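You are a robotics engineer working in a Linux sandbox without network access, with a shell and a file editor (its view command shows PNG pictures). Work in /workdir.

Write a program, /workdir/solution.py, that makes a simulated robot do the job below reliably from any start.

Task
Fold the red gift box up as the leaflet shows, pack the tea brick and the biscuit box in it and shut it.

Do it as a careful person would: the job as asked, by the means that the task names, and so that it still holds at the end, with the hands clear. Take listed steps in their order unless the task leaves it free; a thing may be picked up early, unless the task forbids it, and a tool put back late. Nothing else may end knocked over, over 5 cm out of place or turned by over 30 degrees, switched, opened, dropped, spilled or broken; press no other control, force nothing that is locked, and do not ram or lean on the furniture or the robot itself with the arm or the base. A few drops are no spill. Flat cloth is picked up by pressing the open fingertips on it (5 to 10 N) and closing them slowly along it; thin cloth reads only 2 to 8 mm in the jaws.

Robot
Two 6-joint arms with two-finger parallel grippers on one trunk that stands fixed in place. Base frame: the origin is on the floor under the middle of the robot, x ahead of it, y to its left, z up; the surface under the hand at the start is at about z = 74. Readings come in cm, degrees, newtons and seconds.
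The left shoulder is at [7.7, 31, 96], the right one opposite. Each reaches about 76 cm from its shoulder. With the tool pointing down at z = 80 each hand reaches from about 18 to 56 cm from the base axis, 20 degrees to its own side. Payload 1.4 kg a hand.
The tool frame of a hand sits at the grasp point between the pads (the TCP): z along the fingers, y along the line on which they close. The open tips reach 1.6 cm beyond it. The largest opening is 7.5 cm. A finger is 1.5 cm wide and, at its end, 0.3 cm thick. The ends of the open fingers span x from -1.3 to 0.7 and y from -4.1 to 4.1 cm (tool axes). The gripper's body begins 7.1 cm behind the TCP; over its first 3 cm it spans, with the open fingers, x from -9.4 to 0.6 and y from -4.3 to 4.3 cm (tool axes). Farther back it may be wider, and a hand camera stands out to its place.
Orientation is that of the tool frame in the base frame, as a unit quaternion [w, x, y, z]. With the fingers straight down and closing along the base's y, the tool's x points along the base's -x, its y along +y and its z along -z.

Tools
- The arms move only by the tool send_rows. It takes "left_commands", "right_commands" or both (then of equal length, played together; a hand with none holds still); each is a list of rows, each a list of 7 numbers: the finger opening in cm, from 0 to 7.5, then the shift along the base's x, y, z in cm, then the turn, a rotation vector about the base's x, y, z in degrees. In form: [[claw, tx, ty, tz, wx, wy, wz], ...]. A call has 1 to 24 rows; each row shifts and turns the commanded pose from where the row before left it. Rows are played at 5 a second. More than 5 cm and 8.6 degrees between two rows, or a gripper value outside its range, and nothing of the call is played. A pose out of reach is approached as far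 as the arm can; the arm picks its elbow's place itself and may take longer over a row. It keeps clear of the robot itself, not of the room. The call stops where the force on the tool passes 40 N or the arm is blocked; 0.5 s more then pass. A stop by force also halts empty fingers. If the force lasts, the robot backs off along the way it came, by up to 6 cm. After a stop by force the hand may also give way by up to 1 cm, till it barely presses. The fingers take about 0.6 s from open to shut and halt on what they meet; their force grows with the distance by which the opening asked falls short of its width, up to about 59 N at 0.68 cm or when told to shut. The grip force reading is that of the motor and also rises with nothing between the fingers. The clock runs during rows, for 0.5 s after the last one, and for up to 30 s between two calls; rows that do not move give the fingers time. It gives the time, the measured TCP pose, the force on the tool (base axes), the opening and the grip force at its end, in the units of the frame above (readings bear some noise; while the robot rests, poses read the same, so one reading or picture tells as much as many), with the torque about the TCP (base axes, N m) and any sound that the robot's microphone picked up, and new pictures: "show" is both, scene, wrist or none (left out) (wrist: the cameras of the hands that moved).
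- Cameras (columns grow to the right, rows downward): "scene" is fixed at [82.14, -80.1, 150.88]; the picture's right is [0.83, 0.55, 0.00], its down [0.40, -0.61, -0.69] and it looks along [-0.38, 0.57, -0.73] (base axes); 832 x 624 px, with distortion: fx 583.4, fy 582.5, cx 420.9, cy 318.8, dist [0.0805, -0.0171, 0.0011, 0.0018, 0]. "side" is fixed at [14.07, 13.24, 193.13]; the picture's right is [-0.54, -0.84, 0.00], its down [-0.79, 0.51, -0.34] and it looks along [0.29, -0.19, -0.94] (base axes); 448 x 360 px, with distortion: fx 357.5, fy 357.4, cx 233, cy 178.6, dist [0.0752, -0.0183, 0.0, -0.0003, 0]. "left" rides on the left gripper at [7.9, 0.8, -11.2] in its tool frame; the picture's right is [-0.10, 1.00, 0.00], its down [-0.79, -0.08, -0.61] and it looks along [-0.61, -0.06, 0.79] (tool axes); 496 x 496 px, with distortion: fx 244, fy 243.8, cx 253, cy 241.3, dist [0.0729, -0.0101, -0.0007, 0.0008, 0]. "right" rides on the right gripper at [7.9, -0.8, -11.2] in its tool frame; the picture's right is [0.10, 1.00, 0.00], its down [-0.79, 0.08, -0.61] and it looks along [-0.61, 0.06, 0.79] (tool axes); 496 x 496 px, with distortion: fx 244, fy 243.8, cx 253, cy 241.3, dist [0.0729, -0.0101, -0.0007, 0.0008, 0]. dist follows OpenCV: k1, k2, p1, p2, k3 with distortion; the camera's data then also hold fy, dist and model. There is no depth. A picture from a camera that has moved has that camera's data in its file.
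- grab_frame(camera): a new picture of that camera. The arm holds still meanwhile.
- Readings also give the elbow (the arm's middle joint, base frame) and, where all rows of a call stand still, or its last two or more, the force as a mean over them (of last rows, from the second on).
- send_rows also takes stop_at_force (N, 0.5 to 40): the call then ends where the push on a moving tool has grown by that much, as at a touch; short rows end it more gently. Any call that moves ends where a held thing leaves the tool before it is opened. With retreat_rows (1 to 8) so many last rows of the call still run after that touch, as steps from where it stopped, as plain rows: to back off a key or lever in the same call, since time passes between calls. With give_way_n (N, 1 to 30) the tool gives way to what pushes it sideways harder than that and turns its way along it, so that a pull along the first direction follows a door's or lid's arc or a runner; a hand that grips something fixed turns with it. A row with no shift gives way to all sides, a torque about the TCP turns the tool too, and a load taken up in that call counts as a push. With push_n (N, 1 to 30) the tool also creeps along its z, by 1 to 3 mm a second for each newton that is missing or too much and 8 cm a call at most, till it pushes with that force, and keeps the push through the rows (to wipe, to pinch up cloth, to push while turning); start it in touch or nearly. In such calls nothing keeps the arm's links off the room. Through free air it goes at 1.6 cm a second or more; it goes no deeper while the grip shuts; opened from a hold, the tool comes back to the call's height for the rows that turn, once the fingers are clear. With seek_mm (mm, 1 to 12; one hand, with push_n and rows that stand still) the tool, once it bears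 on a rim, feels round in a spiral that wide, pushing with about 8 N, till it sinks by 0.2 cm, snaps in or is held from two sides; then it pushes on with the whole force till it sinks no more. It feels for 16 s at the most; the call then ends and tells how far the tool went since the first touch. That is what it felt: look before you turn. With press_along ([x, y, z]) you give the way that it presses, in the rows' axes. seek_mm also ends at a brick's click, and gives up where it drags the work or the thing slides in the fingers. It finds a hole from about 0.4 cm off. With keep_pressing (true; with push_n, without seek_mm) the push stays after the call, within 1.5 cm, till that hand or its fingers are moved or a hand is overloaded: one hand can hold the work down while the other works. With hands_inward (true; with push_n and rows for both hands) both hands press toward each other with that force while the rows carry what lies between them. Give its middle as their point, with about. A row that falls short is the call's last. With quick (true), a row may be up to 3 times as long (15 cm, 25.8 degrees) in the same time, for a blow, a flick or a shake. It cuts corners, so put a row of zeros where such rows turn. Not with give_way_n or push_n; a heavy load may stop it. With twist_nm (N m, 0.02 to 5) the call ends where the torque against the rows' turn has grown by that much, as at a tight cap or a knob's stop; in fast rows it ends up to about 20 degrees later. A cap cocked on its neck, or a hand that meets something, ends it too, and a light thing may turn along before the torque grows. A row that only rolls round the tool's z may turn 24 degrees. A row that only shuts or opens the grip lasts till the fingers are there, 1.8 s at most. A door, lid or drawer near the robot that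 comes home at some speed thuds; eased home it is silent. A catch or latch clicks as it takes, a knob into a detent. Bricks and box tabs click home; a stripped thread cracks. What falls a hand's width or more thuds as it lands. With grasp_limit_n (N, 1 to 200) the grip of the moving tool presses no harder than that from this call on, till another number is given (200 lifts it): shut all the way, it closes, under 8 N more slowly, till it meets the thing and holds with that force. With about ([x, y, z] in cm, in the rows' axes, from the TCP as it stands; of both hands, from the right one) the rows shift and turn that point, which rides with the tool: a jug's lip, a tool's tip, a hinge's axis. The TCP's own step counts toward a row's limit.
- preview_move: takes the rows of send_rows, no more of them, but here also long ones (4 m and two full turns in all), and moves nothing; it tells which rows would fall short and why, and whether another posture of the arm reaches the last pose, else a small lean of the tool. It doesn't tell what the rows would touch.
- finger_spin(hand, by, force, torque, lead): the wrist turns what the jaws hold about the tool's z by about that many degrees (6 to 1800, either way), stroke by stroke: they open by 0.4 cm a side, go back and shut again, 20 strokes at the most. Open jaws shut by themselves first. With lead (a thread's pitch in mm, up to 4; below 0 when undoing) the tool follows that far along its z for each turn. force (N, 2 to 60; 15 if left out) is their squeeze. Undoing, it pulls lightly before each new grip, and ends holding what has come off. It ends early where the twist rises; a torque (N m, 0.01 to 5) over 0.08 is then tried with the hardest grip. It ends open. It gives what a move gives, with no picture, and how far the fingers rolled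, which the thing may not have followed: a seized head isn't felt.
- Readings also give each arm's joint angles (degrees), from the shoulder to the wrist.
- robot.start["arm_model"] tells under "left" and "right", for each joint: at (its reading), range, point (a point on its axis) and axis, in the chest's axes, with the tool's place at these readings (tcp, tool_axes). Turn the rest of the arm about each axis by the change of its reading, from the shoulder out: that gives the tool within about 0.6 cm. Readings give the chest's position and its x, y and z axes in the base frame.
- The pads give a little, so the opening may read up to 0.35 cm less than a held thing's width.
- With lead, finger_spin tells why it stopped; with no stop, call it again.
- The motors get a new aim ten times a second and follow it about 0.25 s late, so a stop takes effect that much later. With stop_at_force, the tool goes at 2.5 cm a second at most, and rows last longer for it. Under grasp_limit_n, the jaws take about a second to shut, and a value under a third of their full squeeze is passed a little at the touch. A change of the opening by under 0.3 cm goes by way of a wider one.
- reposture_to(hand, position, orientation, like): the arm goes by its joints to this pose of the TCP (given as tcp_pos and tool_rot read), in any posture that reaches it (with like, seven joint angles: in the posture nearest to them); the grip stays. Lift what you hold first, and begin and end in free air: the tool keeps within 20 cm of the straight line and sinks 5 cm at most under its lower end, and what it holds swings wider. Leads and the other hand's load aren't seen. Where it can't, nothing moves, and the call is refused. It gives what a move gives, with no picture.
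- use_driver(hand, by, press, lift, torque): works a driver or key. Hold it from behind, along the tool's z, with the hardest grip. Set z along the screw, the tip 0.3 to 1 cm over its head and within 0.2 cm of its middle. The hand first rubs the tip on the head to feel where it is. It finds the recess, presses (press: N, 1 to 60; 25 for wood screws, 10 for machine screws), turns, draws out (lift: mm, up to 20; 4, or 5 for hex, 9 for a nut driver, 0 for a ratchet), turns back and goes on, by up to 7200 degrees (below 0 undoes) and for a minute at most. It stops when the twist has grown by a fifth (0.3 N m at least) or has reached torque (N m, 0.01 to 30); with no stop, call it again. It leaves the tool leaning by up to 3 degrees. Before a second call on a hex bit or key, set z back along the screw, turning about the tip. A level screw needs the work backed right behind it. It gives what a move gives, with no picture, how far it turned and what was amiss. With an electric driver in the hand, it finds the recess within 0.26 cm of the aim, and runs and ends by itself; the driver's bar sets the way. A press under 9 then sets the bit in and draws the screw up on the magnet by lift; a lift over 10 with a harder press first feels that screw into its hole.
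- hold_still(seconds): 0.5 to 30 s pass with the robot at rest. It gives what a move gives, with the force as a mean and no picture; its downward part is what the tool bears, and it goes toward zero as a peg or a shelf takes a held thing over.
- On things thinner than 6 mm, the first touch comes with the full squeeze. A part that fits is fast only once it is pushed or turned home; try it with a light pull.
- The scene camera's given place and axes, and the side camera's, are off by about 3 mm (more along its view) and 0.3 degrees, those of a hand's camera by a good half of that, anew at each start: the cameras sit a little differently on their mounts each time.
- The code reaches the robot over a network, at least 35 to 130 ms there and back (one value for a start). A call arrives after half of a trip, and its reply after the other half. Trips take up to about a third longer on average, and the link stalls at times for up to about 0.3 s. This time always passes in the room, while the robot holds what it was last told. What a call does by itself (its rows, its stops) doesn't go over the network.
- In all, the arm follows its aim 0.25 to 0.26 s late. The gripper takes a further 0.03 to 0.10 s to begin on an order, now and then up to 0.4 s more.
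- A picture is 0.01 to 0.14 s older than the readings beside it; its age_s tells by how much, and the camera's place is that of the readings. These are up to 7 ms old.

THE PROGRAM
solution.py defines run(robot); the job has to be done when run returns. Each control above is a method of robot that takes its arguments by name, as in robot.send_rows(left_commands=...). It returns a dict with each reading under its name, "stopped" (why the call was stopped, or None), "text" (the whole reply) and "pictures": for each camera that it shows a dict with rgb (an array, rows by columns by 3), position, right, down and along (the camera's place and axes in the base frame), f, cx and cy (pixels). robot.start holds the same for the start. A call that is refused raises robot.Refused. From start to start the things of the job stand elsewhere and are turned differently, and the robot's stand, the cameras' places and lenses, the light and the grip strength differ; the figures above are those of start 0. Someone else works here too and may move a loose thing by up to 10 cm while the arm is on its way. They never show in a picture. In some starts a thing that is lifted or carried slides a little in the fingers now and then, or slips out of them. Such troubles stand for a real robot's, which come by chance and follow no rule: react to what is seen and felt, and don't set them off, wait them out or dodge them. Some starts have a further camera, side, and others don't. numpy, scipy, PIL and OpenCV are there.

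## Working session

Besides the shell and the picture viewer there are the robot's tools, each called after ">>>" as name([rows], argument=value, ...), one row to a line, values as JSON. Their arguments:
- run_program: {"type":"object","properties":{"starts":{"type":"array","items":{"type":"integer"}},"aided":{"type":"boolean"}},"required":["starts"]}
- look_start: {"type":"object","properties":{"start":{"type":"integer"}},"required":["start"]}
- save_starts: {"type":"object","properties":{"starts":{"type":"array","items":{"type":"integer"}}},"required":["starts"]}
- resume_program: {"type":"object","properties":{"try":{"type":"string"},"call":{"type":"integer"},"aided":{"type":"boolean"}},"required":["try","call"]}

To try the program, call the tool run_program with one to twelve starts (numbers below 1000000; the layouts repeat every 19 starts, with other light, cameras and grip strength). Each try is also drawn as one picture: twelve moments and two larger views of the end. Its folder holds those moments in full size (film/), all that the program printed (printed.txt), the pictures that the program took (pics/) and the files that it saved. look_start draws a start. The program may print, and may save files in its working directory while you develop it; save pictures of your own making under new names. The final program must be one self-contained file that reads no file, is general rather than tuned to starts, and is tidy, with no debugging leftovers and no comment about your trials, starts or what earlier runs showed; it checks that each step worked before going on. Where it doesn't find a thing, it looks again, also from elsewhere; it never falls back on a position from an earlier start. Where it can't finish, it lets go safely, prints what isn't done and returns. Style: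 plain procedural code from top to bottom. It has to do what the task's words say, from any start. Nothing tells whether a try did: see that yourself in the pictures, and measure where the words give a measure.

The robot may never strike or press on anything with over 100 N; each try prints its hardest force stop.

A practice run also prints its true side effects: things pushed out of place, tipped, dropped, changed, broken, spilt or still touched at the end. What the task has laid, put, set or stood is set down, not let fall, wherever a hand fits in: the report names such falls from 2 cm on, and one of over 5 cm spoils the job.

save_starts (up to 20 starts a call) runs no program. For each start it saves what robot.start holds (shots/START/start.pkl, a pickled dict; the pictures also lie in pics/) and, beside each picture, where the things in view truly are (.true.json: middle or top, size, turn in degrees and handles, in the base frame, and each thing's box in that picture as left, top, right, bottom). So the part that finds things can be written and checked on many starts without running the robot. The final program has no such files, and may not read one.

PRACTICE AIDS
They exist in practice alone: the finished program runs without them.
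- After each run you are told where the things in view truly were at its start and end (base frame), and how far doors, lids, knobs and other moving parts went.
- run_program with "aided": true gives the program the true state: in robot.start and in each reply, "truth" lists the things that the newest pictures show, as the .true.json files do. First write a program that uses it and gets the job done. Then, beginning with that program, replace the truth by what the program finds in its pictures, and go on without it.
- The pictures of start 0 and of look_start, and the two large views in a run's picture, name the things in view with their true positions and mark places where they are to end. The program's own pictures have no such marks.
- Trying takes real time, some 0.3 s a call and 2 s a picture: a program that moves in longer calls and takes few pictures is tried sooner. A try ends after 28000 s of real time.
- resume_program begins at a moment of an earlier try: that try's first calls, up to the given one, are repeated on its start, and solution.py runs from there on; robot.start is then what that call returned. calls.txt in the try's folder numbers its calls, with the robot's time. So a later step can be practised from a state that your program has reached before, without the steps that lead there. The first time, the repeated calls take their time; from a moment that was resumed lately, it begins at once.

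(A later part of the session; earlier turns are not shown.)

>>> run_program(starts=[38,39,40,41,42,43,44,45,46,47], aided=true)

```text
start 38: the program ran to its end; ended at 766 s after 355 calls; force stops 0; side effects: none; picture: runs/061_start38/film.png
truly, at the start (base frame, cm): red gift box middle [35.6, -2.2, 74.1], turned -118.0 degrees; tea brick middle [66.3, 18.3, 75.0], turned -11.0 degrees; red gift box inside top [35.9, -2.4, 74.3], turned -118.0 degrees; biscuit box middle [54.4, -39.0, 74.9], turned 98.0 degrees; red gift box right outer wall middle [29.4, -13.7, 74.1], turned to -0.0 degrees (shut 90.0, open 0.0); red gift box right wall top middle [27.7, -16.9, 74.1], turned to 0.0 degrees (shut 90.0, open 0.0); red gift box right inner wall middle [26.0, -20.0, 74.1], turned to 0.0 degrees (shut 90.0, open 0.0); red gift box right back ear middle [37.8, -17.1, 74.1], turned to 0.0 degrees (shut 90.0, open 0.0); red gift box right front ear middle [21.9, -8.6, 74.1], turned to -0.0 degrees (shut 90.0, open 0.0); red gift box back wall middle [43.7, -6.5, 74.1], turned to -0.0 degrees (shut 90.0, open 0.0); red gift box front wall middle [27.6, 2.1, 74.1], turned to 0.0 degrees (shut 90.0, open 0.0); red gift box right lid wing middle [46.4, -20.6, 74.1], turned to 0.0 degrees (shut 90.0, open 0.0); red gift box lid middle [51.6, -10.7, 74.1], turned to -0.0 degrees (shut 90.0, open 0.0); red gift box left outer wall middle [41.8, 9.4, 74.1], turned to -0.0 degrees (shut 90.0, open 0.0); red gift box left back ear middle [49.3, 4.3, 74.1], turned to 0.0 degrees (shut 90.0, open 0.0); red gift box left front ear middle [33.4, 12.8, 74.1], turned to -0.0 degrees (shut 90.0, open 0.0)
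truly, at the end (base frame, cm): red gift box middle [38.5, 11.0, 74.1], turned -94.0 degrees; tea brick middle [39.0, 14.2, 75.3], turned -4.0 degrees; red gift box inside top [38.9, 11.0, 74.3], turned -94.0 degrees; biscuit box middle [38.3, 7.0, 75.2], turned 176.0 degrees; red gift box left wall top middle [39.2, 20.5, 80.6], turned to 90.6 degrees (shut 90.0, open 0.0); red gift box right wall top middle [37.9, 1.5, 80.7], turned to 82.9 degrees (shut 90.0, open 0.0); red gift box left front ear middle [35.9, 20.7, 77.3], turned to 89.5 degrees (shut 90.0, open 0.0); red gift box left outer wall middle [39.2, 20.8, 77.4], turned to 89.6 degrees (shut 90.0, open 0.0); red gift box right outer wall middle [37.8, 1.2, 77.4], turned to 89.6 degrees (shut 90.0, open 0.0); red gift box left inner wall middle [39.2, 20.1, 77.4], turned to 88.7 degrees (shut 90.0, open 0.0); red gift box left lid wing middle [39.9, 19.3, 78.0], turned to 97.4 degrees (shut 90.0, open 0.0); red gift box right front ear middle [34.6, 1.7, 77.3], turned to 89.5 degrees (shut 90.0, open 0.0); red gift box right inner wall middle [37.9, 1.9, 77.5], turned to 96.4 degrees (shut 90.0, open 0.0); red gift box right lid wing middle [38.8, 2.6, 78.0], turned to 97.7 degrees (shut 90.0, open 0.0); red gift box right back ear middle [41.4, 1.3, 77.5], turned to 89.5 degrees (shut 90.0, open 0.0); red gift box left back ear middle [42.8, 20.2, 77.5], turned to 89.5 degrees (shut 90.0, open 0.0)
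truly, parts that move: red gift box right outer wall turns from 90 (shut) to 0 (open) degrees: -0 at the start, -0.1 to 90.7 on the way, 89.6 at the end; red gift box right wall top turns from 90 (shut) to 0 (open) degrees: 0 at the start, 0 to 99.1 on the way, 82.9 at the end; red gift box right inner wall turns from 90 (shut) to 0 (open) degrees: 0 at the start, -0.1 to 109.7 on the way, 96.4 at the end; red gift box right back ear turns from 90 (shut) to 0 (open) degrees: 0 at the start, -0.1 to 170.6 on the way, 89.5 at the end; red gift box right front ear turns from 90 (shut) to 0 (open) degrees: -0 at the start, -27.9 to 152.9 on the way, 89.5 at the end; red gift box back wall turns from 90 (shut) to 0 (open) degrees: -0 at the start, -0.1 to 92.3 on the way, 84.6 at the end; red gift box front wall turns from 90 (shut) to 0 (open) degrees: 0 at the start, 0 to 146.8 on the way, 89.2 at the end; red gift box right lid wing turns from 90 (shut) to 0 (open) degrees: 0 at the start, 0 to 172 on the way, 97.7 at the end

start 39: the program ran to its end; ended at 349 s after 188 calls; force stops 0; side effects: none; picture: runs/061_start39/film.png
truly, at the start (base frame, cm): red gift box middle [42.6, 9.1, 74.1], turned -63.0 degrees; tea brick middle [56.5, 37.4, 75.0], turned 28.0 degrees; red gift box inside top [43.0, 9.2, 74.3], turned -63.0 degrees; biscuit box middle [34.8, -24.4, 74.9], turned 43.0 degrees; red gift box front wall middle [34.5, 5.0, 74.1], turned to 0.0 degrees (shut 90.0, open 0.0); red gift box right front ear middle [40.0, -5.8, 74.1], turned to -0.0 degrees (shut 90.0, open 0.0); red gift box left front ear middle [29.1, 15.8, 74.1], turned to -0.0 degrees (shut 90.0, open 0.0); red gift box right outer wall middle [48.5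, -2.6, 74.1], turned to -0.0 degrees (shut 90.0, open 0.0); red gift box right wall top middle [50.1, -5.8, 74.1], turned to 0.0 degrees (shut 90.0, open 0.0); red gift box right inner wall middle [51.7, -9.0, 74.1], turned to 0.0 degrees (shut 90.0, open 0.0); red gift box left outer wall middle [36.7, 20.8, 74.1], turned to -0.0 degrees (shut 90.0, open 0.0); red gift box left inner wall middle [33.5, 27.1, 74.1], turned to 0.0 degrees (shut 90.0, open 0.0); red gift box left wall top middle [35.1, 24.0, 74.1], turned to 0.0 degrees (shut 90.0, open 0.0); red gift box back wall middle [50.8, 13.2, 74.1], turned to -0.0 degrees (shut 90.0, open 0.0); red gift box right back ear middle [56.1, 2.3, 74.1], turned to 0.0 degrees (shut 90.0, open 0.0); red gift box left back ear middle [45.2, 23.9, 74.1], turned to 0.0 degrees (shut 90.0, open 0.0)
truly, at the end (base frame, cm): red gift box middle [39.2, 10.7, 74.3], turned -93.0 degrees; tea brick middle [46.2, 47.1, 75.0], turned 0.0 degrees; red gift box inside top [39.6, 10.6, 74.5], turned -93.0 degrees; biscuit box middle [45.0, -43.1, 74.9], turned -1.0 degrees; red gift box left inner wall middle [40.4, 30.7, 75.2], turned to 11.9 degrees (shut 90.0, open 0.0); red gift box right inner wall middle [38.1, -9.4, 75.2], turned to 13.1 degrees (shut 90.0, open 0.0); red gift box left wall top middle [40.2, 27.3, 74.4], turned to 2.8 degrees (shut 90.0, open 0.0); red gift box right wall top middle [38.3, -6.0, 74.3], turned to 2.9 degrees (shut 90.0, open 0.0); red gift box left front ear middle [31.1, 23.3, 75.4], turned to 0.1 degrees (shut 90.0, open 0.0); red gift box left outer wall middle [40.0, 23.7, 74.3], turned to 0.4 degrees (shut 90.0, open 0.0); red gift box right front ear middle [29.7, -0.9, 75.4],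 turned to 1.1 degrees (shut 90.0, open 0.0); red gift box right outer wall middle [38.5, -2.4, 74.3], turned to 0.1 degrees (shut 90.0, open 0.0); red gift box left back ear middle [48.7, 19.6, 76.8], turned to 89.6 degrees (shut 90.0, open 0.0); red gift box right back ear middle [47.7, 0.8, 76.8], turned to 92.5 degrees (shut 90.0, open 0.0); red gift box front wall middle [30.3, 11.2, 75.4], turned to 15.5 degrees (shut 90.0, open 0.0); red gift box right lid wing middle [56.7, -1.5, 74.2], turned to 0.1 degrees (shut 90.0, open 0.0)
truly, parts that move: red gift box front wall turns from 90 (shut) to 0 (open) degrees: 0 at the start, 0 to 38.8 on the way, 15.5 at the end; red gift box right front ear turns from 90 (shut) to 0 (open) degrees: -0 at the start, -0 to 1.2 on the way, 1.1 at the end; red gift box left front ear turns from 90 (shut) to 0 (open) degrees: -0 at the start, -0 to 0.1 on the way, 0.1 at the end; red gift box right outer wall turns from 90 (shut) to 0 (open) degrees: -0 at the start, -0 to 4.5 on the way, 0.1 at the end; red gift box right wall top turns from 90 (shut) to 0 (open) degrees: 0 at the start, 0 to 16.4 on the way, 2.9 at the end; red gift box right inner wall turns from 90 (shut) to 0 (open) degrees: 0 at the start, 0 to 35.7 on the way, 13.1 at the end; red gift box left outer wall turns from 90 (shut) to 0 (open) degrees: -0 at the start, -0.1 to 2.4 on the way, 0.4 at the end; red gift box left inner wall turns from 90 (shut) to 0 (open) degrees: 0 at the start, 0 to 32.9 on the way, 11.9 at the end
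TROUBLE #188 the front does not stay folded

start 40: the program ran to its end; ended at 603 s after 299 calls; force stops 0; side effects: none; picture: runs/061_start40/film.png
truly, at the start (base frame, cm): red gift box middle [28.6, -1.9, 74.1], turned -98.0 degrees; tea brick middle [54.2, 25.1, 75.0], turned 13.0 degrees; red gift box inside top [29.0, -1.9, 74.3], turned -98.0 degrees; biscuit box middle [41.6, -28.9, 74.9], turned -167.0 degrees; red gift box right inner wall middle [25.8, -21.9, 74.1], turned to 0.0 degrees (shut 90.0, open 0.0); red gift box left inner wall middle [31.5, 18.1, 74.1], turned to 0.0 degrees (shut 90.0, open 0.0); red gift box right wall top middle [26.3, -18.4, 74.1], turned to 0.0 degrees (shut 90.0, open 0.0); red gift box left wall top middle [31.0, 14.6, 74.1], turned to 0.0 degrees (shut 90.0, open 0.0); red gift box right outer wall middle [26.8, -14.9, 74.1], turned to -0.0 degrees (shut 90.0, open 0.0); red gift box left front ear middle [21.4, 11.4, 74.1], turned to -0.0 degrees (shut 90.0, open 0.0); red gift box left outer wall middle [30.5, 11.1, 74.1], turned to -0.0 degrees (shut 90.0, open 0.0); red gift box right back ear middle [35.8, -15.2, 74.1], turned to 0.0 degrees (shut 90.0, open 0.0); red gift box right front ear middle [18.0, -12.6, 74.1], turned to -0.0 degrees (shut 90.0, open 0.0)
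truly, at the end (base frame, cm): red gift box middle [38.1, 11.3, 74.1], turned -89.0 degrees; tea brick middle [45.5, 47.3, 75.0], turned 0.0 degrees; red gift box inside top [38.5, 11.3, 74.3], turned -89.0 degrees; biscuit box middle [45.1, -42.5, 74.9], turned -180.0 degrees; red gift box right inner wall middle [38.5, -7.7, 76.8], turned to 47.3 degrees (shut 90.0, open 0.0); red gift box left inner wall middle [37.6, 31.4, 75.0], turned to 11.7 degrees (shut 90.0, open 0.0); red gift box left wall top middle [37.7, 28.0, 74.2], turned to 3.4 degrees (shut 90.0, open 0.0); red gift box left front ear middle [34.3, 20.7, 77.5], turned to 90.0 degrees (shut 90.0, open 0.0); red gift box right front ear middle [34.7, 1.1, 77.5], turned to 76.7 degrees (shut 90.0, open 0.0); red gift box right wall top middle [38.4, -5.4, 74.2], turned to 4.2 degrees (shut 90.0, open 0.0); red gift box left outer wall middle [37.8, 24.4, 74.2], turned to 0.1 degrees (shut 90.0, open 0.0); red gift box right outer wall middle [38.3, -1.8, 74.2], turned to 0.3 degrees (shut 90.0, open 0.0); red gift box left back ear middle [44.1, 21.0, 78.2], turned to 88.8 degrees (shut 90.0, open 0.0); red gift box right back ear middle [44.5, 1.9, 78.2], turned to 89.9 degrees (shut 90.0, open 0.0); red gift box left lid wing middle [52.5, 22.7, 82.8], turned to -1.0 degrees (shut 90.0, open 0.0); red gift box right lid wing middle [52.9, 0.5, 82.8], turned to 0.0 degrees (shut 90.0, open 0.0)
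truly, parts that move: red gift box right inner wall turns from 90 (shut) to 0 (open) degrees: 0 at the start, 0 to 84.4 on the way, 47.3 at the end; red gift box left inner wall turns from 90 (shut) to 0 (open) degrees: 0 at the start, 0 to 32 on the way, 11.7 at the end; red gift box right wall top turns from 90 (shut) to 0 (open) degrees: 0 at the start, -0.9 to 16 on the way, 4.2 at the end; red gift box left wall top turns from 90 (shut) to 0 (open) degrees: 0 at the start, -0.1 to 16.4 on the way, 3.4 at the end; red gift box right outer wall turns from 90 (shut) to 0 (open) degrees: -0 at the start, -0.4 to 4.5 on the way, 0.3 at the end; red gift box left front ear turns from 90 (shut) to 0 (open) degrees: -0 at the start, -28.1 to 153.2 on the way, 90 at the end; red gift box left outer wall turns from 90 (shut) to 0 (open) degrees: -0 at the start, -0.2 to 2.7 on the way, 0.1 at the end; red gift box right back ear turns from 90 (shut) to 0 (open) degrees: 0 at the start, 0 to 167.7 on the way, 89.9 at the end
TROUBLE #299 the right outer does not stay folded

start 41: the program ran to its end; ended at 337 s after 172 calls; force stops 0; side effects: none; picture: runs/061_start41/film.png
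truly, at the start (base frame, cm): red gift box middle [35.1, -14.7, 74.1], turned -58.0 degrees; tea brick middle [51.1, 18.2, 75.0], turned -71.0 degrees; red gift box inside top [35.5, -14.5, 74.3], turned -58.0 degrees; biscuit box middle [43.1, -44.6, 74.9], turned -135.0 degrees; red gift box right front ear middle [33.9, -29.8, 74.1], turned to -0.0 degrees (shut 90.0, open 0.0); red gift box right inner wall middle [45.9, -31.8, 74.1], turned to 0.0 degrees (shut 90.0, open 0.0); red gift box left inner wall middle [24.4, 2.4, 74.1], turned to 0.0 degrees (shut 90.0, open 0.0); red gift box right wall top middle [44.0, -28.8, 74.1], turned to 0.0 degrees (shut 90.0, open 0.0); red gift box left lid wing middle [44.7, 4.4, 74.1], turned to 0.0 degrees (shut 90.0, open 0.0); red gift box right outer wall middle [42.1, -25.8, 74.1], turned to -0.0 degrees (shut 90.0, open 0.0); red gift box left back ear middle [36.3, 0.4, 74.1], turned to 0.0 degrees (shut 90.0, open 0.0); red gift box left wall top middle [26.3, -0.6, 74.1], turned to 0.0 degrees (shut 90.0, open 0.0)
truly, at the end (base frame, cm): red gift box middle [39.8, 12.0, 74.3], turned -93.0 degrees; tea brick middle [46.4, 47.9, 75.0], turned 0.0 degrees; red gift box inside top [40.2, 12.0, 74.5], turned -93.0 degrees; biscuit box middle [45.2, -42.6, 74.9], turned 179.0 degrees; red gift box left inner wall middle [40.8, 32.1, 75.2], turned to 11.7 degrees (shut 90.0, open 0.0); red gift box right inner wall middle [38.8, -8.1, 75.2], turned to 11.5 degrees (shut 90.0, open 0.0); red gift box left wall top middle [40.6, 28.7, 74.4], turned to 2.9 degrees (shut 90.0, open 0.0); red gift box right wall top middle [39.0, -4.7, 74.4], turned to 3.5 degrees (shut 90.0, open 0.0); red gift box left front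 ear middle [31.5, 24.5, 75.5], turned to -0.0 degrees (shut 90.0, open 0.0); red gift box right front ear middle [30.3, 0.3, 75.5], turned to 1.1 degrees (shut 90.0, open 0.0); red gift box left outer wall middle [40.4, 25.1, 74.3], turned to 0.2 degrees (shut 90.0, open 0.0); red gift box right outer wall middle [39.1, -1.1, 74.3], turned to 0.2 degrees (shut 90.0, open 0.0); red gift box left back ear middle [49.2, 21.1, 76.8], turned to 87.8 degrees (shut 90.0, open 0.0); red gift box right back ear middle [48.3, 2.2, 76.8], turned to 92.4 degrees (shut 90.0, open 0.0); red gift box front wall middle [30.8, 12.4, 75.5], turned to 16.7 degrees (shut 90.0, open 0.0); red gift box left lid wing middle [58.5, 22.2, 74.2], turned to 0.0 degrees (shut 90.0, open 0.0)
truly, parts that move: red gift box right front ear turns from 90 (shut) to 0 (open) degrees: -0 at the start, -0 to 1.4 on the way, 1.1 at the end; red gift box right inner wall turns from 90 (shut) to 0 (open) degrees: 0 at the start, 0 to 32.1 on the way, 11.5 at the end; red gift box left inner wall turns from 90 (shut) to 0 (open) degrees: 0 at the start, 0 to 32.8 on the way, 11.7 at the end; red gift box right wall top turns from 90 (shut) to 0 (open) degrees: 0 at the start, 0 to 17.1 on the way, 3.5 at the end; red gift box left lid wing turns from 90 (shut) to 0 (open) degrees: 0 at the start, 0 to 0 on the way, 0 at the end; red gift box right outer wall turns from 90 (shut) to 0 (open) degrees: -0 at the start, -0 to 3.7 on the way, 0.2 at the end; red gift box left back ear turns from 90 (shut) to 0 (open) degrees: 0 at the start, 0 to 171.9 on the way, 87.8 at the end; red gift box left wall top turns from 90 (shut) to 0 (open) degrees: 0 at the start, 0 to 16.4 on the way, 2.9 at the end
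TROUBLE #172 the front does not stay folded

start 42: the program ran to its end; ended at 795 s after 380 calls; force stops 0; side effects: none; picture: runs/061_start42/film.png
truly, at the start (base frame, cm): red gift box middle [38.5, -10.7, 74.1], turned -92.0 degrees; tea brick middle [53.0, 26.4, 75.0], turned 94.0 degrees; red gift box inside top [38.9, -10.7, 74.3], turned -92.0 degrees; biscuit box middle [55.5, -35.3, 74.9], turned 35.0 degrees; red gift box right inner wall middle [37.9, -30.9, 74.1], turned to 0.0 degrees (shut 90.0, open 0.0); red gift box right wall top middle [38.0, -27.4, 74.1], turned to 0.0 degrees (shut 90.0, open 0.0); red gift box right front ear middle [29.1, -22.6, 74.1], turned to -0.0 degrees (shut 90.0, open 0.0); red gift box right outer wall middle [38.1, -23.8, 74.1], turned to -0.0 degrees (shut 90.0, open 0.0); red gift box left inner wall middle [39.0, 9.5, 74.1], turned to 0.0 degrees (shut 90.0, open 0.0); red gift box right back ear middle [47.1, -23.1, 74.1], turned to 0.0 degrees (shut 90.0, open 0.0); red gift box left wall top middle [38.9, 5.9, 74.1], turned to 0.0 degrees (shut 90.0, open 0.0)
truly, at the end (base frame, cm): red gift box middle [38.1, 11.6, 74.1], turned -94.0 degrees; tea brick middle [38.4, 14.9, 75.3], turned 176.0 degrees; red gift box inside top [38.5, 11.6, 74.3], turned -94.0 degrees; biscuit box middle [37.4, 7.5, 75.2], turned -4.0 degrees; red gift box left wall top middle [38.8, 21.1, 80.7], turned to 87.1 degrees (shut 90.0, open 0.0); red gift box right wall top middle [37.4, 2.1, 80.7], turned to 82.0 degrees (shut 90.0, open 0.0); red gift box left front ear middle [35.5, 21.3, 77.3], turned to 89.5 degrees (shut 90.0, open 0.0); red gift box right lid wing middle [38.1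, 3.2, 79.0], turned to 97.6 degrees (shut 90.0, open 0.0); red gift box left lid wing middle [39.2, 19.9, 79.0], turned to 97.7 degrees (shut 90.0, open 0.0); red gift box right outer wall middle [37.4, 1.8, 77.4], turned to 89.6 degrees (shut 90.0, open 0.0); red gift box left outer wall middle [38.8, 21.4, 77.4], turned to 89.6 degrees (shut 90.0, open 0.0); red gift box right front ear middle [34.1, 2.3, 77.3], turned to 89.5 degrees (shut 90.0, open 0.0); red gift box right inner wall middle [37.5, 2.5, 77.5], turned to 97.3 degrees (shut 90.0, open 0.0); red gift box left inner wall middle [38.8, 20.7, 77.5], turned to 92.2 degrees (shut 90.0, open 0.0); red gift box right back ear middle [41.0, 1.9, 77.5], turned to 89.5 degrees (shut 90.0, open 0.0); red gift box left back ear middle [42.4, 20.8, 77.5], turned to 89.8 degrees (shut 90.0, open 0.0)
truly, parts that move: red gift box right inner wall turns from 90 (shut) to 0 (open) degrees: 0 at the start, 0 to 109.9 on the way, 97.3 at the end; red gift box right wall top turns from 90 (shut) to 0 (open) degrees: 0 at the start, -0.1 to 98.5 on the way, 82 at the end; red gift box right front ear turns from 90 (shut) to 0 (open) degrees: -0 at the start, -16.7 to 152.1 on the way, 89.5 at the end; red gift box right outer wall turns from 90 (shut) to 0 (open) degrees: -0 at the start, -0.1 to 92.1 on the way, 89.6 at the end; red gift box left inner wall turns from 90 (shut) to 0 (open) degrees: 0 at the start, 0 to 110.7 on the way, 92.2 at the end; red gift box right back ear turns from 90 (shut) to 0 (open) degrees: 0 at the start, -0.3 to 169.1 on the way, 89.5 at the end; red gift box left wall top turns from 90 (shut) to 0 (open) degrees: 0 at the start, -0.4 to 90.8 on the way, 87.1 at the end; red gift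 box right lid wing turns from 90 (shut) to 0 (open) degrees: 0 at the start, 0 to 172 on the way, 97.6 at the end

start 43: the program ran to its end; ended at 786 s after 367 calls; force stops 0; side effects: none; picture: runs/061_start43/film.png
truly, at the start (base frame, cm): red gift box middle [37.8, -9.0, 74.1], turned -119.0 degrees; tea brick middle [53.1, 30.5, 75.0], turned 125.0 degrees; red gift box inside top [38.2, -9.2, 74.3], turned -119.0 degrees; biscuit box middle [53.8, -42.8, 74.9], turned -41.0 degrees; red gift box right outer wall middle [31.5, -20.5, 74.1], turned to -0.0 degrees (shut 90.0, open 0.0); red gift box right front ear middle [24.1, -15.3, 74.1], turned to -0.0 degrees (shut 90.0, open 0.0); red gift box right wall top middle [29.8, -23.7, 74.1], turned to 0.0 degrees (shut 90.0, open 0.0); red gift box right inner wall middle [28.1, -26.7, 74.1], turned to 0.0 degrees (shut 90.0, open 0.0); red gift box front wall middle [29.8, -4.6, 74.1], turned to 0.0 degrees (shut 90.0, open 0.0); red gift box right back ear middle [39.9, -24.0, 74.1], turned to 0.0 degrees (shut 90.0, open 0.0); red gift box back wall middle [45.9, -13.4, 74.1], turned to -0.0 degrees (shut 90.0, open 0.0); red gift box right lid wing middle [48.4, -27.5, 74.1], turned to 0.0 degrees (shut 90.0, open 0.0); red gift box left front ear middle [35.7, 6.0, 74.1], turned to -0.0 degrees (shut 90.0, open 0.0); red gift box left outer wall middle [44.1, 2.5, 74.1], turned to -0.0 degrees (shut 90.0, open 0.0); red gift box lid middle [53.7, -17.7, 74.1], turned to -0.0 degrees (shut 90.0, open 0.0); red gift box left back ear middle [51.5, -2.7, 74.1], turned to 0.0 degrees (shut 90.0, open 0.0)
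truly, at the end (base frame, cm): red gift box middle [37.2, 11.9, 74.1], turned -93.0 degrees; tea brick middle [37.6, 15.2, 75.3], turned 176.0 degrees; red gift box inside top [37.6, 11.9, 74.3], turned -93.0 degrees; biscuit box middle [37.2, 8.0, 75.2], turned -1.0 degrees; red gift box right wall top middle [36.7, 2.4, 80.7], turned to 85.3 degrees (shut 90.0, open 0.0); red gift box left wall top middle [37.7, 21.4, 80.7], turned to 82.9 degrees (shut 90.0, open 0.0); red gift box right outer wall middle [36.7, 2.0, 77.4], turned to 89.6 degrees (shut 90.0, open 0.0); red gift box left front ear middle [34.3, 21.6, 77.4], turned to 89.5 degrees (shut 90.0, open 0.0); red gift box left outer wall middle [37.7, 21.7, 77.4], turned to 89.6 degrees (shut 90.0, open 0.0); red gift box right front ear middle [33.3, 2.6, 77.4], turned to 89.5 degrees (shut 90.0, open 0.0); red gift box right inner wall middle [36.8, 2.8, 77.5], turned to 94.0 degrees (shut 90.0, open 0.0); red gift box left inner wall middle [37.7, 21.0, 77.5], turned to 96.4 degrees (shut 90.0, open 0.0); red gift box right lid wing middle [37.6, 3.5, 78.0], turned to 97.1 degrees (shut 90.0, open 0.0); red gift box left lid wing middle [38.4, 20.2, 78.0], turned to 97.4 degrees (shut 90.0, open 0.0); red gift box left back ear middle [41.3, 21.2, 77.5], turned to 89.5 degrees (shut 90.0, open 0.0); red gift box lid middle [38.0, 11.8, 80.4], turned to 97.3 degrees (shut 90.0, open 0.0)
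truly, parts that move: red gift box right outer wall turns from 90 (shut) to 0 (open) degrees: -0 at the start, -0.1 to 90.6 on the way, 89.6 at the end; red gift box right front ear turns from 90 (shut) to 0 (open) degrees: -0 at the start, -27.9 to 152.2 on the way, 89.5 at the end; red gift box right wall top turns from 90 (shut) to 0 (open) degrees: 0 at the start, 0 to 99.2 on the way, 85.3 at the end; red gift box right inner wall turns from 90 (shut) to 0 (open) degrees: 0 at the start, 0 to 98.7 on the way, 94 at the end; red gift box front wall turns from 90 (shut) to 0 (open) degrees: 0 at the start, 0 to 147.1 on the way, 87.3 at the end; red gift box right back ear turns from 90 (shut) to 0 (open) degrees: 0 at the start, 0 to 172 on the way, 89.5 at the end; red gift box back wall turns from 90 (shut) to 0 (open) degrees: -0 at the start, -0 to 92.3 on the way, 85 at the end; red gift box right lid wing turns from 90 (shut) to 0 (open) degrees: 0 at the start, 0 to 172 on the way, 97.1 at the end

start 44: the program ran to its end; ended at 514 s after 240 calls; force stops 0; side effects: none; picture: runs/061_start44/film.png
truly, at the start (base frame, cm): red gift box middle [40.3, -1.6, 74.1], turned -56.0 degrees; tea brick middle [39.5, 30.7, 75.0], turned 150.0 degrees; red gift box inside top [40.6, -1.4, 74.3], turned -56.0 degrees; biscuit box middle [49.9, -39.5, 74.9], turned 144.0 degrees; red gift box left inner wall middle [29.0, 15.2, 74.1], turned to 0.0 degrees (shut 90.0, open 0.0); red gift box left wall top middle [31.0, 12.3, 74.1], turned to 0.0 degrees (shut 90.0, open 0.0); red gift box left back ear middle [41.0, 13.5, 74.1], turned to 0.0 degrees (shut 90.0, open 0.0); red gift box left lid wing middle [49.2, 17.8, 74.1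], turned to 0.0 degrees (shut 90.0, open 0.0); red gift box left outer wall middle [33.0, 9.3, 74.1], turned to -0.0 degrees (shut 90.0, open 0.0); red gift box right front ear middle [39.6, -16.7, 74.1], turned to -0.0 degrees (shut 90.0, open 0.0); leaflet middle [71.7, -39.2, 87.3], turned -88.0 degrees
truly, at the end (base frame, cm): red gift box middle [36.8, 10.6, 74.1], turned -91.0 degrees; tea brick middle [45.6, 46.9, 75.0], turned -180.0 degrees; red gift box inside top [37.2, 10.6, 74.3], turned -91.0 degrees; biscuit box middle [44.3, -42.9, 74.9], turned -180.0 degrees; red gift box right inner wall middle [36.4, -8.2, 76.9], turned to 49.5 degrees (shut 90.0, open 0.0); red gift box left inner wall middle [37.3, 30.7, 75.0], turned to 10.8 degrees (shut 90.0, open 0.0); red gift box right wall top middle [36.5, -6.1, 74.2], turned to 5.0 degrees (shut 90.0, open 0.0); red gift box left wall top middle [37.2, 27.3, 74.2], turned to 4.0 degrees (shut 90.0, open 0.0); red gift box left front ear middle [33.8, 20.1, 77.2], turned to 90.9 degrees (shut 90.0, open 0.0); red gift box right front ear middle [33.4, 1.2, 77.2], turned to 90.6 degrees (shut 90.0, open 0.0); red gift box right outer wall middle [36.6, -2.5, 74.2], turned to 0.5 degrees (shut 90.0, open 0.0); red gift box left outer wall middle [37.1, 23.7, 74.2], turned to 0.1 degrees (shut 90.0, open 0.0); red gift box right back ear middle [42.8, 1.1, 78.2], turned to 91.7 degrees (shut 90.0, open 0.0); red gift box left back ear middle [43.2, 19.9, 78.2], turned to 90.4 degrees (shut 90.0, open 0.0); red gift box right lid wing middle [51.1, -0.8, 82.9], turned to 0.2 degrees (shut 90.0, open 0.0); red gift box left lid wing middle [51.6, 21.4, 82.9], turned to 0.0 degrees (shut 90.0, open 0.0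)
truly, parts that move: red gift box left inner wall turns from 90 (shut) to 0 (open) degrees: 0 at the start, 0 to 26.7 on the way, 10.8 at the end; red gift box left wall top turns from 90 (shut) to 0 (open) degrees: 0 at the start, 0 to 17.1 on the way, 4 at the end; red gift box left back ear turns from 90 (shut) to 0 (open) degrees: 0 at the start, 0 to 172 on the way, 90.4 at the end; red gift box left lid wing turns from 90 (shut) to 0 (open) degrees: 0 at the start, 0 to 0.1 on the way, 0 at the end; red gift box left outer wall turns from 90 (shut) to 0 (open) degrees: -0 at the start, -0.1 to 2.9 on the way, 0.1 at the end; red gift box right front ear turns from 90 (shut) to 0 (open) degrees: -0 at the start, -52.7 to 153.1 on the way, 90.6 at the end; red gift box right inner wall turns from 90 (shut) to 0 (open) degrees: 0 at the start, 0 to 74.4 on the way, 49.5 at the end; red gift box right wall top turns from 90 (shut) to 0 (open) degrees: 0 at the start, -0.1 to 17 on the way, 5 at the end
TROUBLE #240 the right outer does not stay folded

start 45: the program ran to its end; ended at 355 s after 185 calls; force stops 0; side effects: none; picture: runs/061_start45/film.png
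truly, at the start (base frame, cm): red gift box middle [34.2, 6.2, 74.1], turned -68.0 degrees; tea brick middle [59.4, 36.2, 75.0], turned 136.0 degrees; red gift box inside top [34.6, 6.4, 74.3], turned -68.0 degrees; biscuit box middle [55.5, -12.6, 74.9], turned 76.0 degrees; red gift box left inner wall middle [26.6, 24.9, 74.1], turned to 0.0 degrees (shut 90.0, open 0.0); red gift box right inner wall middle [41.9, -12.5, 74.1], turned to 0.0 degrees (shut 90.0, open 0.0); red gift box left wall top middle [27.9, 21.7, 74.1], turned to 0.0 degrees (shut 90.0, open 0.0); red gift box right wall top middle [40.5, -9.2, 74.1], turned to 0.0 degrees (shut 90.0, open 0.0); red gift box left back ear middle [38.0, 20.9, 74.1], turned to 0.0 degrees (shut 90.0, open 0.0); red gift box right front ear middle [30.5, -8.4, 74.1], turned to -0.0 degrees (shut 90.0, open 0.0); red gift box left lid wing middle [46.9, 23.4, 74.1], turned to 0.0 degrees (shut 90.0, open 0.0); red gift box left outer wall middle [29.3, 18.3, 74.1], turned to -0.0 degrees (shut 90.0, open 0.0); leaflet middle [71.9, -21.9, 87.3], turned -93.0 degrees
truly, at the end (base frame, cm): red gift box middle [39.0, 10.0, 74.5], turned -92.0 degrees; tea brick middle [45.9, 46.5, 75.0], turned -180.0 degrees; red gift box inside top [39.4, 10.0, 74.6], turned -92.0 degrees; biscuit box middle [45.4, -43.2, 74.9], turned 0.0 degrees; red gift box left inner wall middle [39.9, 30.1, 75.4], turned to 12.7 degrees (shut 90.0, open 0.0); red gift box right inner wall middle [38.2, -10.1, 75.3], turned to 11.2 degrees (shut 90.0, open 0.0); red gift box left wall top middle [39.7, 26.7, 74.5], turned to 2.8 degrees (shut 90.0, open 0.0); red gift box right wall top middle [38.3, -6.7, 74.5], turned to 2.8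 degrees (shut 90.0, open 0.0); red gift box left front ear middle [30.7, 22.5, 75.8], turned to 0.1 degrees (shut 90.0, open 0.0); red gift box right front ear middle [29.7, -1.7, 75.8], turned to 1.1 degrees (shut 90.0, open 0.0); red gift box left outer wall middle [39.6, 23.1, 74.5], turned to 0.3 degrees (shut 90.0, open 0.0); red gift box right outer wall middle [38.5, -3.1, 74.5], turned to 0.3 degrees (shut 90.0, open 0.0); red gift box right back ear middle [47.6, 0.3, 76.8], turned to 92.5 degrees (shut 90.0, open 0.0); red gift box left back ear middle [48.4, 19.1, 76.8], turned to 89.9 degrees (shut 90.0, open 0.0); red gift box front wall middle [30.1, 10.4, 75.8], turned to 14.9 degrees (shut 90.0, open 0.0); red gift box right lid wing middle [56.7, -1.8, 74.2], turned to 0.1 degrees (shut 90.0, open 0.0)
truly, parts that move: red gift box left inner wall turns from 90 (shut) to 0 (open) degrees: 0 at the start, 0 to 33.9 on the way, 12.7 at the end; red gift box right inner wall turns from 90 (shut) to 0 (open) degrees: 0 at the start, 0 to 30.1 on the way, 11.2 at the end; red gift box left wall top turns from 90 (shut) to 0 (open) degrees: 0 at the start, 0 to 16 on the way, 2.8 at the end; red gift box right wall top turns from 90 (shut) to 0 (open) degrees: 0 at the start, 0 to 15.9 on the way, 2.8 at the end; red gift box left back ear turns from 90 (shut) to 0 (open) degrees: 0 at the start, 0 to 170.8 on the way, 89.9 at the end; red gift box right front ear turns from 90 (shut) to 0 (open) degrees: -0 at the start, -0 to 1.4 on the way, 1.1 at the end; red gift box left lid wing turns from 90 (shut) to 0 (open) degrees: 0 at the start, 0 to 0 on the way, 0 at the end; red gift box left outer wall turns from 90 (shut) to 0 (open) degrees: -0 at the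 start, -0 to 2.6 on the way, 0.3 at the end
TROUBLE #185 the front does not stay folded

start 46: the program ran to its end; ended at 342 s after 178 calls; force stops 0; side effects: none; picture: runs/061_start46/film.png
truly, at the start (base frame, cm): red gift box middle [43.5, 3.4, 74.1], turned -102.0 degrees; tea brick middle [53.3, 38.9, 75.0], turned 52.0 degrees; red gift box inside top [43.9, 3.3, 74.3], turned -102.0 degrees; biscuit box middle [63.0, -24.3, 74.9], turned -179.0 degrees; red gift box right inner wall middle [39.4, -16.4, 74.1], turned to 0.0 degrees (shut 90.0, open 0.0); red gift box right wall top middle [40.1, -13.0, 74.1], turned to 0.0 degrees (shut 90.0, open 0.0); red gift box left inner wall middle [47.6, 23.2, 74.1], turned to 0.0 degrees (shut 90.0, open 0.0); red gift box left front ear middle [37.1, 17.1, 74.1], turned to -0.0 degrees (shut 90.0, open 0.0); red gift box left wall top middle [46.9, 19.7, 74.1], turned to 0.0 degrees (shut 90.0, open 0.0)
truly, at the end (base frame, cm): red gift box middle [39.7, 11.3, 74.3], turned -93.0 degrees; tea brick middle [46.5, 47.0, 75.0], turned 0.0 degrees; red gift box inside top [40.1, 11.3, 74.4], turned -93.0 degrees; biscuit box middle [45.6, -43.1, 74.9], turned 180.0 degrees; red gift box right inner wall middle [38.7, -8.7, 75.2], turned to 11.5 degrees (shut 90.0, open 0.0); red gift box left inner wall middle [40.7, 31.4, 75.3], turned to 11.3 degrees (shut 90.0, open 0.0); red gift box right wall top middle [38.8, -5.3, 74.4], turned to 3.4 degrees (shut 90.0, open 0.0); red gift box left wall top middle [40.5, 28.0, 74.4], turned to 3.9 degrees (shut 90.0, open 0.0); red gift box left front ear middle [31.4, 23.9, 75.4], turned to 0.0 degrees (shut 90.0, open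 0.0); red gift box right front ear middle [30.2, -0.3, 75.4], turned to 1.1 degrees (shut 90.0, open 0.0); red gift box right outer wall middle [39.0, -1.7, 74.3], turned to 0.4 degrees (shut 90.0, open 0.0); red gift box left outer wall middle [40.3, 24.4, 74.3], turned to 0.3 degrees (shut 90.0, open 0.0); red gift box right back ear middle [48.2, 1.5, 76.8], turned to 93.1 degrees (shut 90.0, open 0.0); red gift box left back ear middle [49.1, 20.4, 76.8], turned to 88.8 degrees (shut 90.0, open 0.0); red gift box front wall middle [30.7, 11.8, 75.4], turned to 15.5 degrees (shut 90.0, open 0.0); red gift box right lid wing middle [57.3, -0.7, 74.2], turned to 0.1 degrees (shut 90.0, open 0.0)
truly, parts that move: red gift box right inner wall turns from 90 (shut) to 0 (open) degrees: 0 at the start, 0 to 32.6 on the way, 11.5 at the end; red gift box right wall top turns from 90 (shut) to 0 (open) degrees: 0 at the start, 0 to 17.1 on the way, 3.4 at the end; red gift box left inner wall turns from 90 (shut) to 0 (open) degrees: 0 at the start, 0 to 31.2 on the way, 11.3 at the end; red gift box left front ear turns from 90 (shut) to 0 (open) degrees: -0 at the start, -0 to 0.1 on the way, 0 at the end; red gift box left wall top turns from 90 (shut) to 0 (open) degrees: 0 at the start, 0 to 17 on the way, 3.9 at the end; red gift box left outer wall turns from 90 (shut) to 0 (open) degrees: -0 at the start, -0 to 2.9 on the way, 0.3 at the end; red gift box right outer wall turns from 90 (shut) to 0 (open) degrees: -0 at the start, -0.1 to 4.3 on the way, 0.4 at the end; red gift box right back ear turns from 90 (shut) to 0 (open) degrees: 0 at the start, -0.4 to 172 on the way, 93.1 at the end
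TROUBLE #178 the front does not stay folded

start 47: the program ran to its end; ended at 322 s after 171 calls; force stops 0; side effects: none; picture: runs/061_start47/film.png
truly, at the start (base frame, cm): red gift box middle [32.7, 11.3, 74.1], turned -129.0 degrees; tea brick middle [54.2, 36.8, 75.0], turned 102.0 degrees; red gift box inside top [33.0, 11.1, 74.3], turned -129.0 degrees; biscuit box middle [33.3, -18.0, 74.9], turned -103.0 degrees; red gift box right back ear middle [32.1, -3.8, 74.1], turned to 0.0 degrees (shut 90.0, open 0.0); red gift box right wall top middle [22.2, -1.7, 74.1], turned to 0.0 degrees (shut 90.0, open 0.0); red gift box right outer wall middle [24.5, 1.1, 74.1], turned to -0.0 degrees (shut 90.0, open 0.0); red gift box right inner wall middle [20.0, -4.4, 74.1], turned to 0.0 degrees (shut 90.0, open 0.0); red gift box right lid wing middle [39.9, -8.7, 74.1], turned to 0.0 degrees (shut 90.0, open 0.0); red gift box right front ear middle [18.0, 7.5, 74.1], turned to -0.0 degrees (shut 90.0, open 0.0); red gift box back wall middle [39.8, 5.6, 74.1], turned to -0.0 degrees (shut 90.0, open 0.0); red gift box lid middle [46.8, -0.1, 74.1], turned to -0.0 degrees (shut 90.0, open 0.0); red gift box front wall middle [25.6, 17.1, 74.1], turned to 0.0 degrees (shut 90.0, open 0.0); red gift box tuck flap middle [53.5, -5.5, 74.1], turned to -0.0 degrees (shut 90.0, open 0.0); red gift box left back ear middle [47.3, 15.1, 74.1], turned to 0.0 degrees (shut 90.0, open 0.0); red gift box left outer wall middle [40.9, 21.5, 74.1], turned to -0.0 degrees (shut 90.0, open 0.0)
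truly, at the end (base frame, cm): red gift box middle [38.8, 12.0, 74.4], turned -90.0 degrees; tea brick middle [45.5, 48.1, 75.0], turned -179.0 degrees; red gift box inside top [39.2, 12.0, 74.5], turned -90.0 degrees; biscuit box middle [45.0, -41.9, 74.9], turned 180.0 degrees; red gift box left inner wall middle [38.9, 32.1, 75.2], turned to 11.8 degrees (shut 90.0, open 0.0); red gift box right inner wall middle [38.8, -8.1, 75.3], turned to 12.7 degrees (shut 90.0, open 0.0); red gift box left wall top middle [38.8, 28.7, 74.4], turned to 3.1 degrees (shut 90.0, open 0.0); red gift box right wall top middle [38.8, -4.7, 74.4], turned to 2.9 degrees (shut 90.0, open 0.0); red gift box left front ear middle [30.0, 24.1, 75.6], turned to 0.0 degrees (shut 90.0, open 0.0); red gift box right front ear middle [30.0, -0.1, 75.6], turned to 1.1 degrees (shut 90.0, open 0.0); red gift box left outer wall middle [38.8, 25.1, 74.4], turned to 0.1 degrees (shut 90.0, open 0.0); red gift box right outer wall middle [38.8, -1.1, 74.4], turned to 0.4 degrees (shut 90.0, open 0.0); red gift box left back ear middle [47.8, 21.5, 76.8], turned to 89.2 degrees (shut 90.0, open 0.0); red gift box right back ear middle [47.8, 2.6, 76.8], turned to 92.4 degrees (shut 90.0, open 0.0); red gift box front wall middle [29.9, 12.0, 75.6], turned to 16.5 degrees (shut 90.0, open 0.0); red gift box right lid wing middle [57.0, 0.9, 74.2], turned to 0.3 degrees (shut 90.0, open 0.0)
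truly, parts that move: red gift box right back ear turns from 90 (shut) to 0 (open) degrees: 0 at the start, -0.1 to 172 on the way, 92.4 at the end; red gift box right wall top turns from 90 (shut) to 0 (open) degrees: 0 at the start, 0 to 16.4 on the way, 2.9 at the end; red gift box right outer wall turns from 90 (shut) to 0 (open) degrees: -0 at the start, -0 to 4.4 on the way, 0.4 at the end; red gift box right inner wall turns from 90 (shut) to 0 (open) degrees: 0 at the start, 0 to 32.9 on the way, 12.7 at the end; red gift box right lid wing turns from 90 (shut) to 0 (open) degrees: 0 at the start, 0 to 0.3 on the way, 0.3 at the end; red gift box right front ear turns from 90 (shut) to 0 (open) degrees: -0 at the start, -0 to 1.3 on the way, 1.1 at the end; red gift box back wall turns from 90 (shut) to 0 (open) degrees: -0 at the start, -0 to 17.7 on the way, 2.3 at the end; red gift box lid turns from 90 (shut) to 0 (open) degrees: -0 at the start, -0.3 to -0 on the way, -0.3 at the end
TROUBLE #171 the front does not stay folded
```

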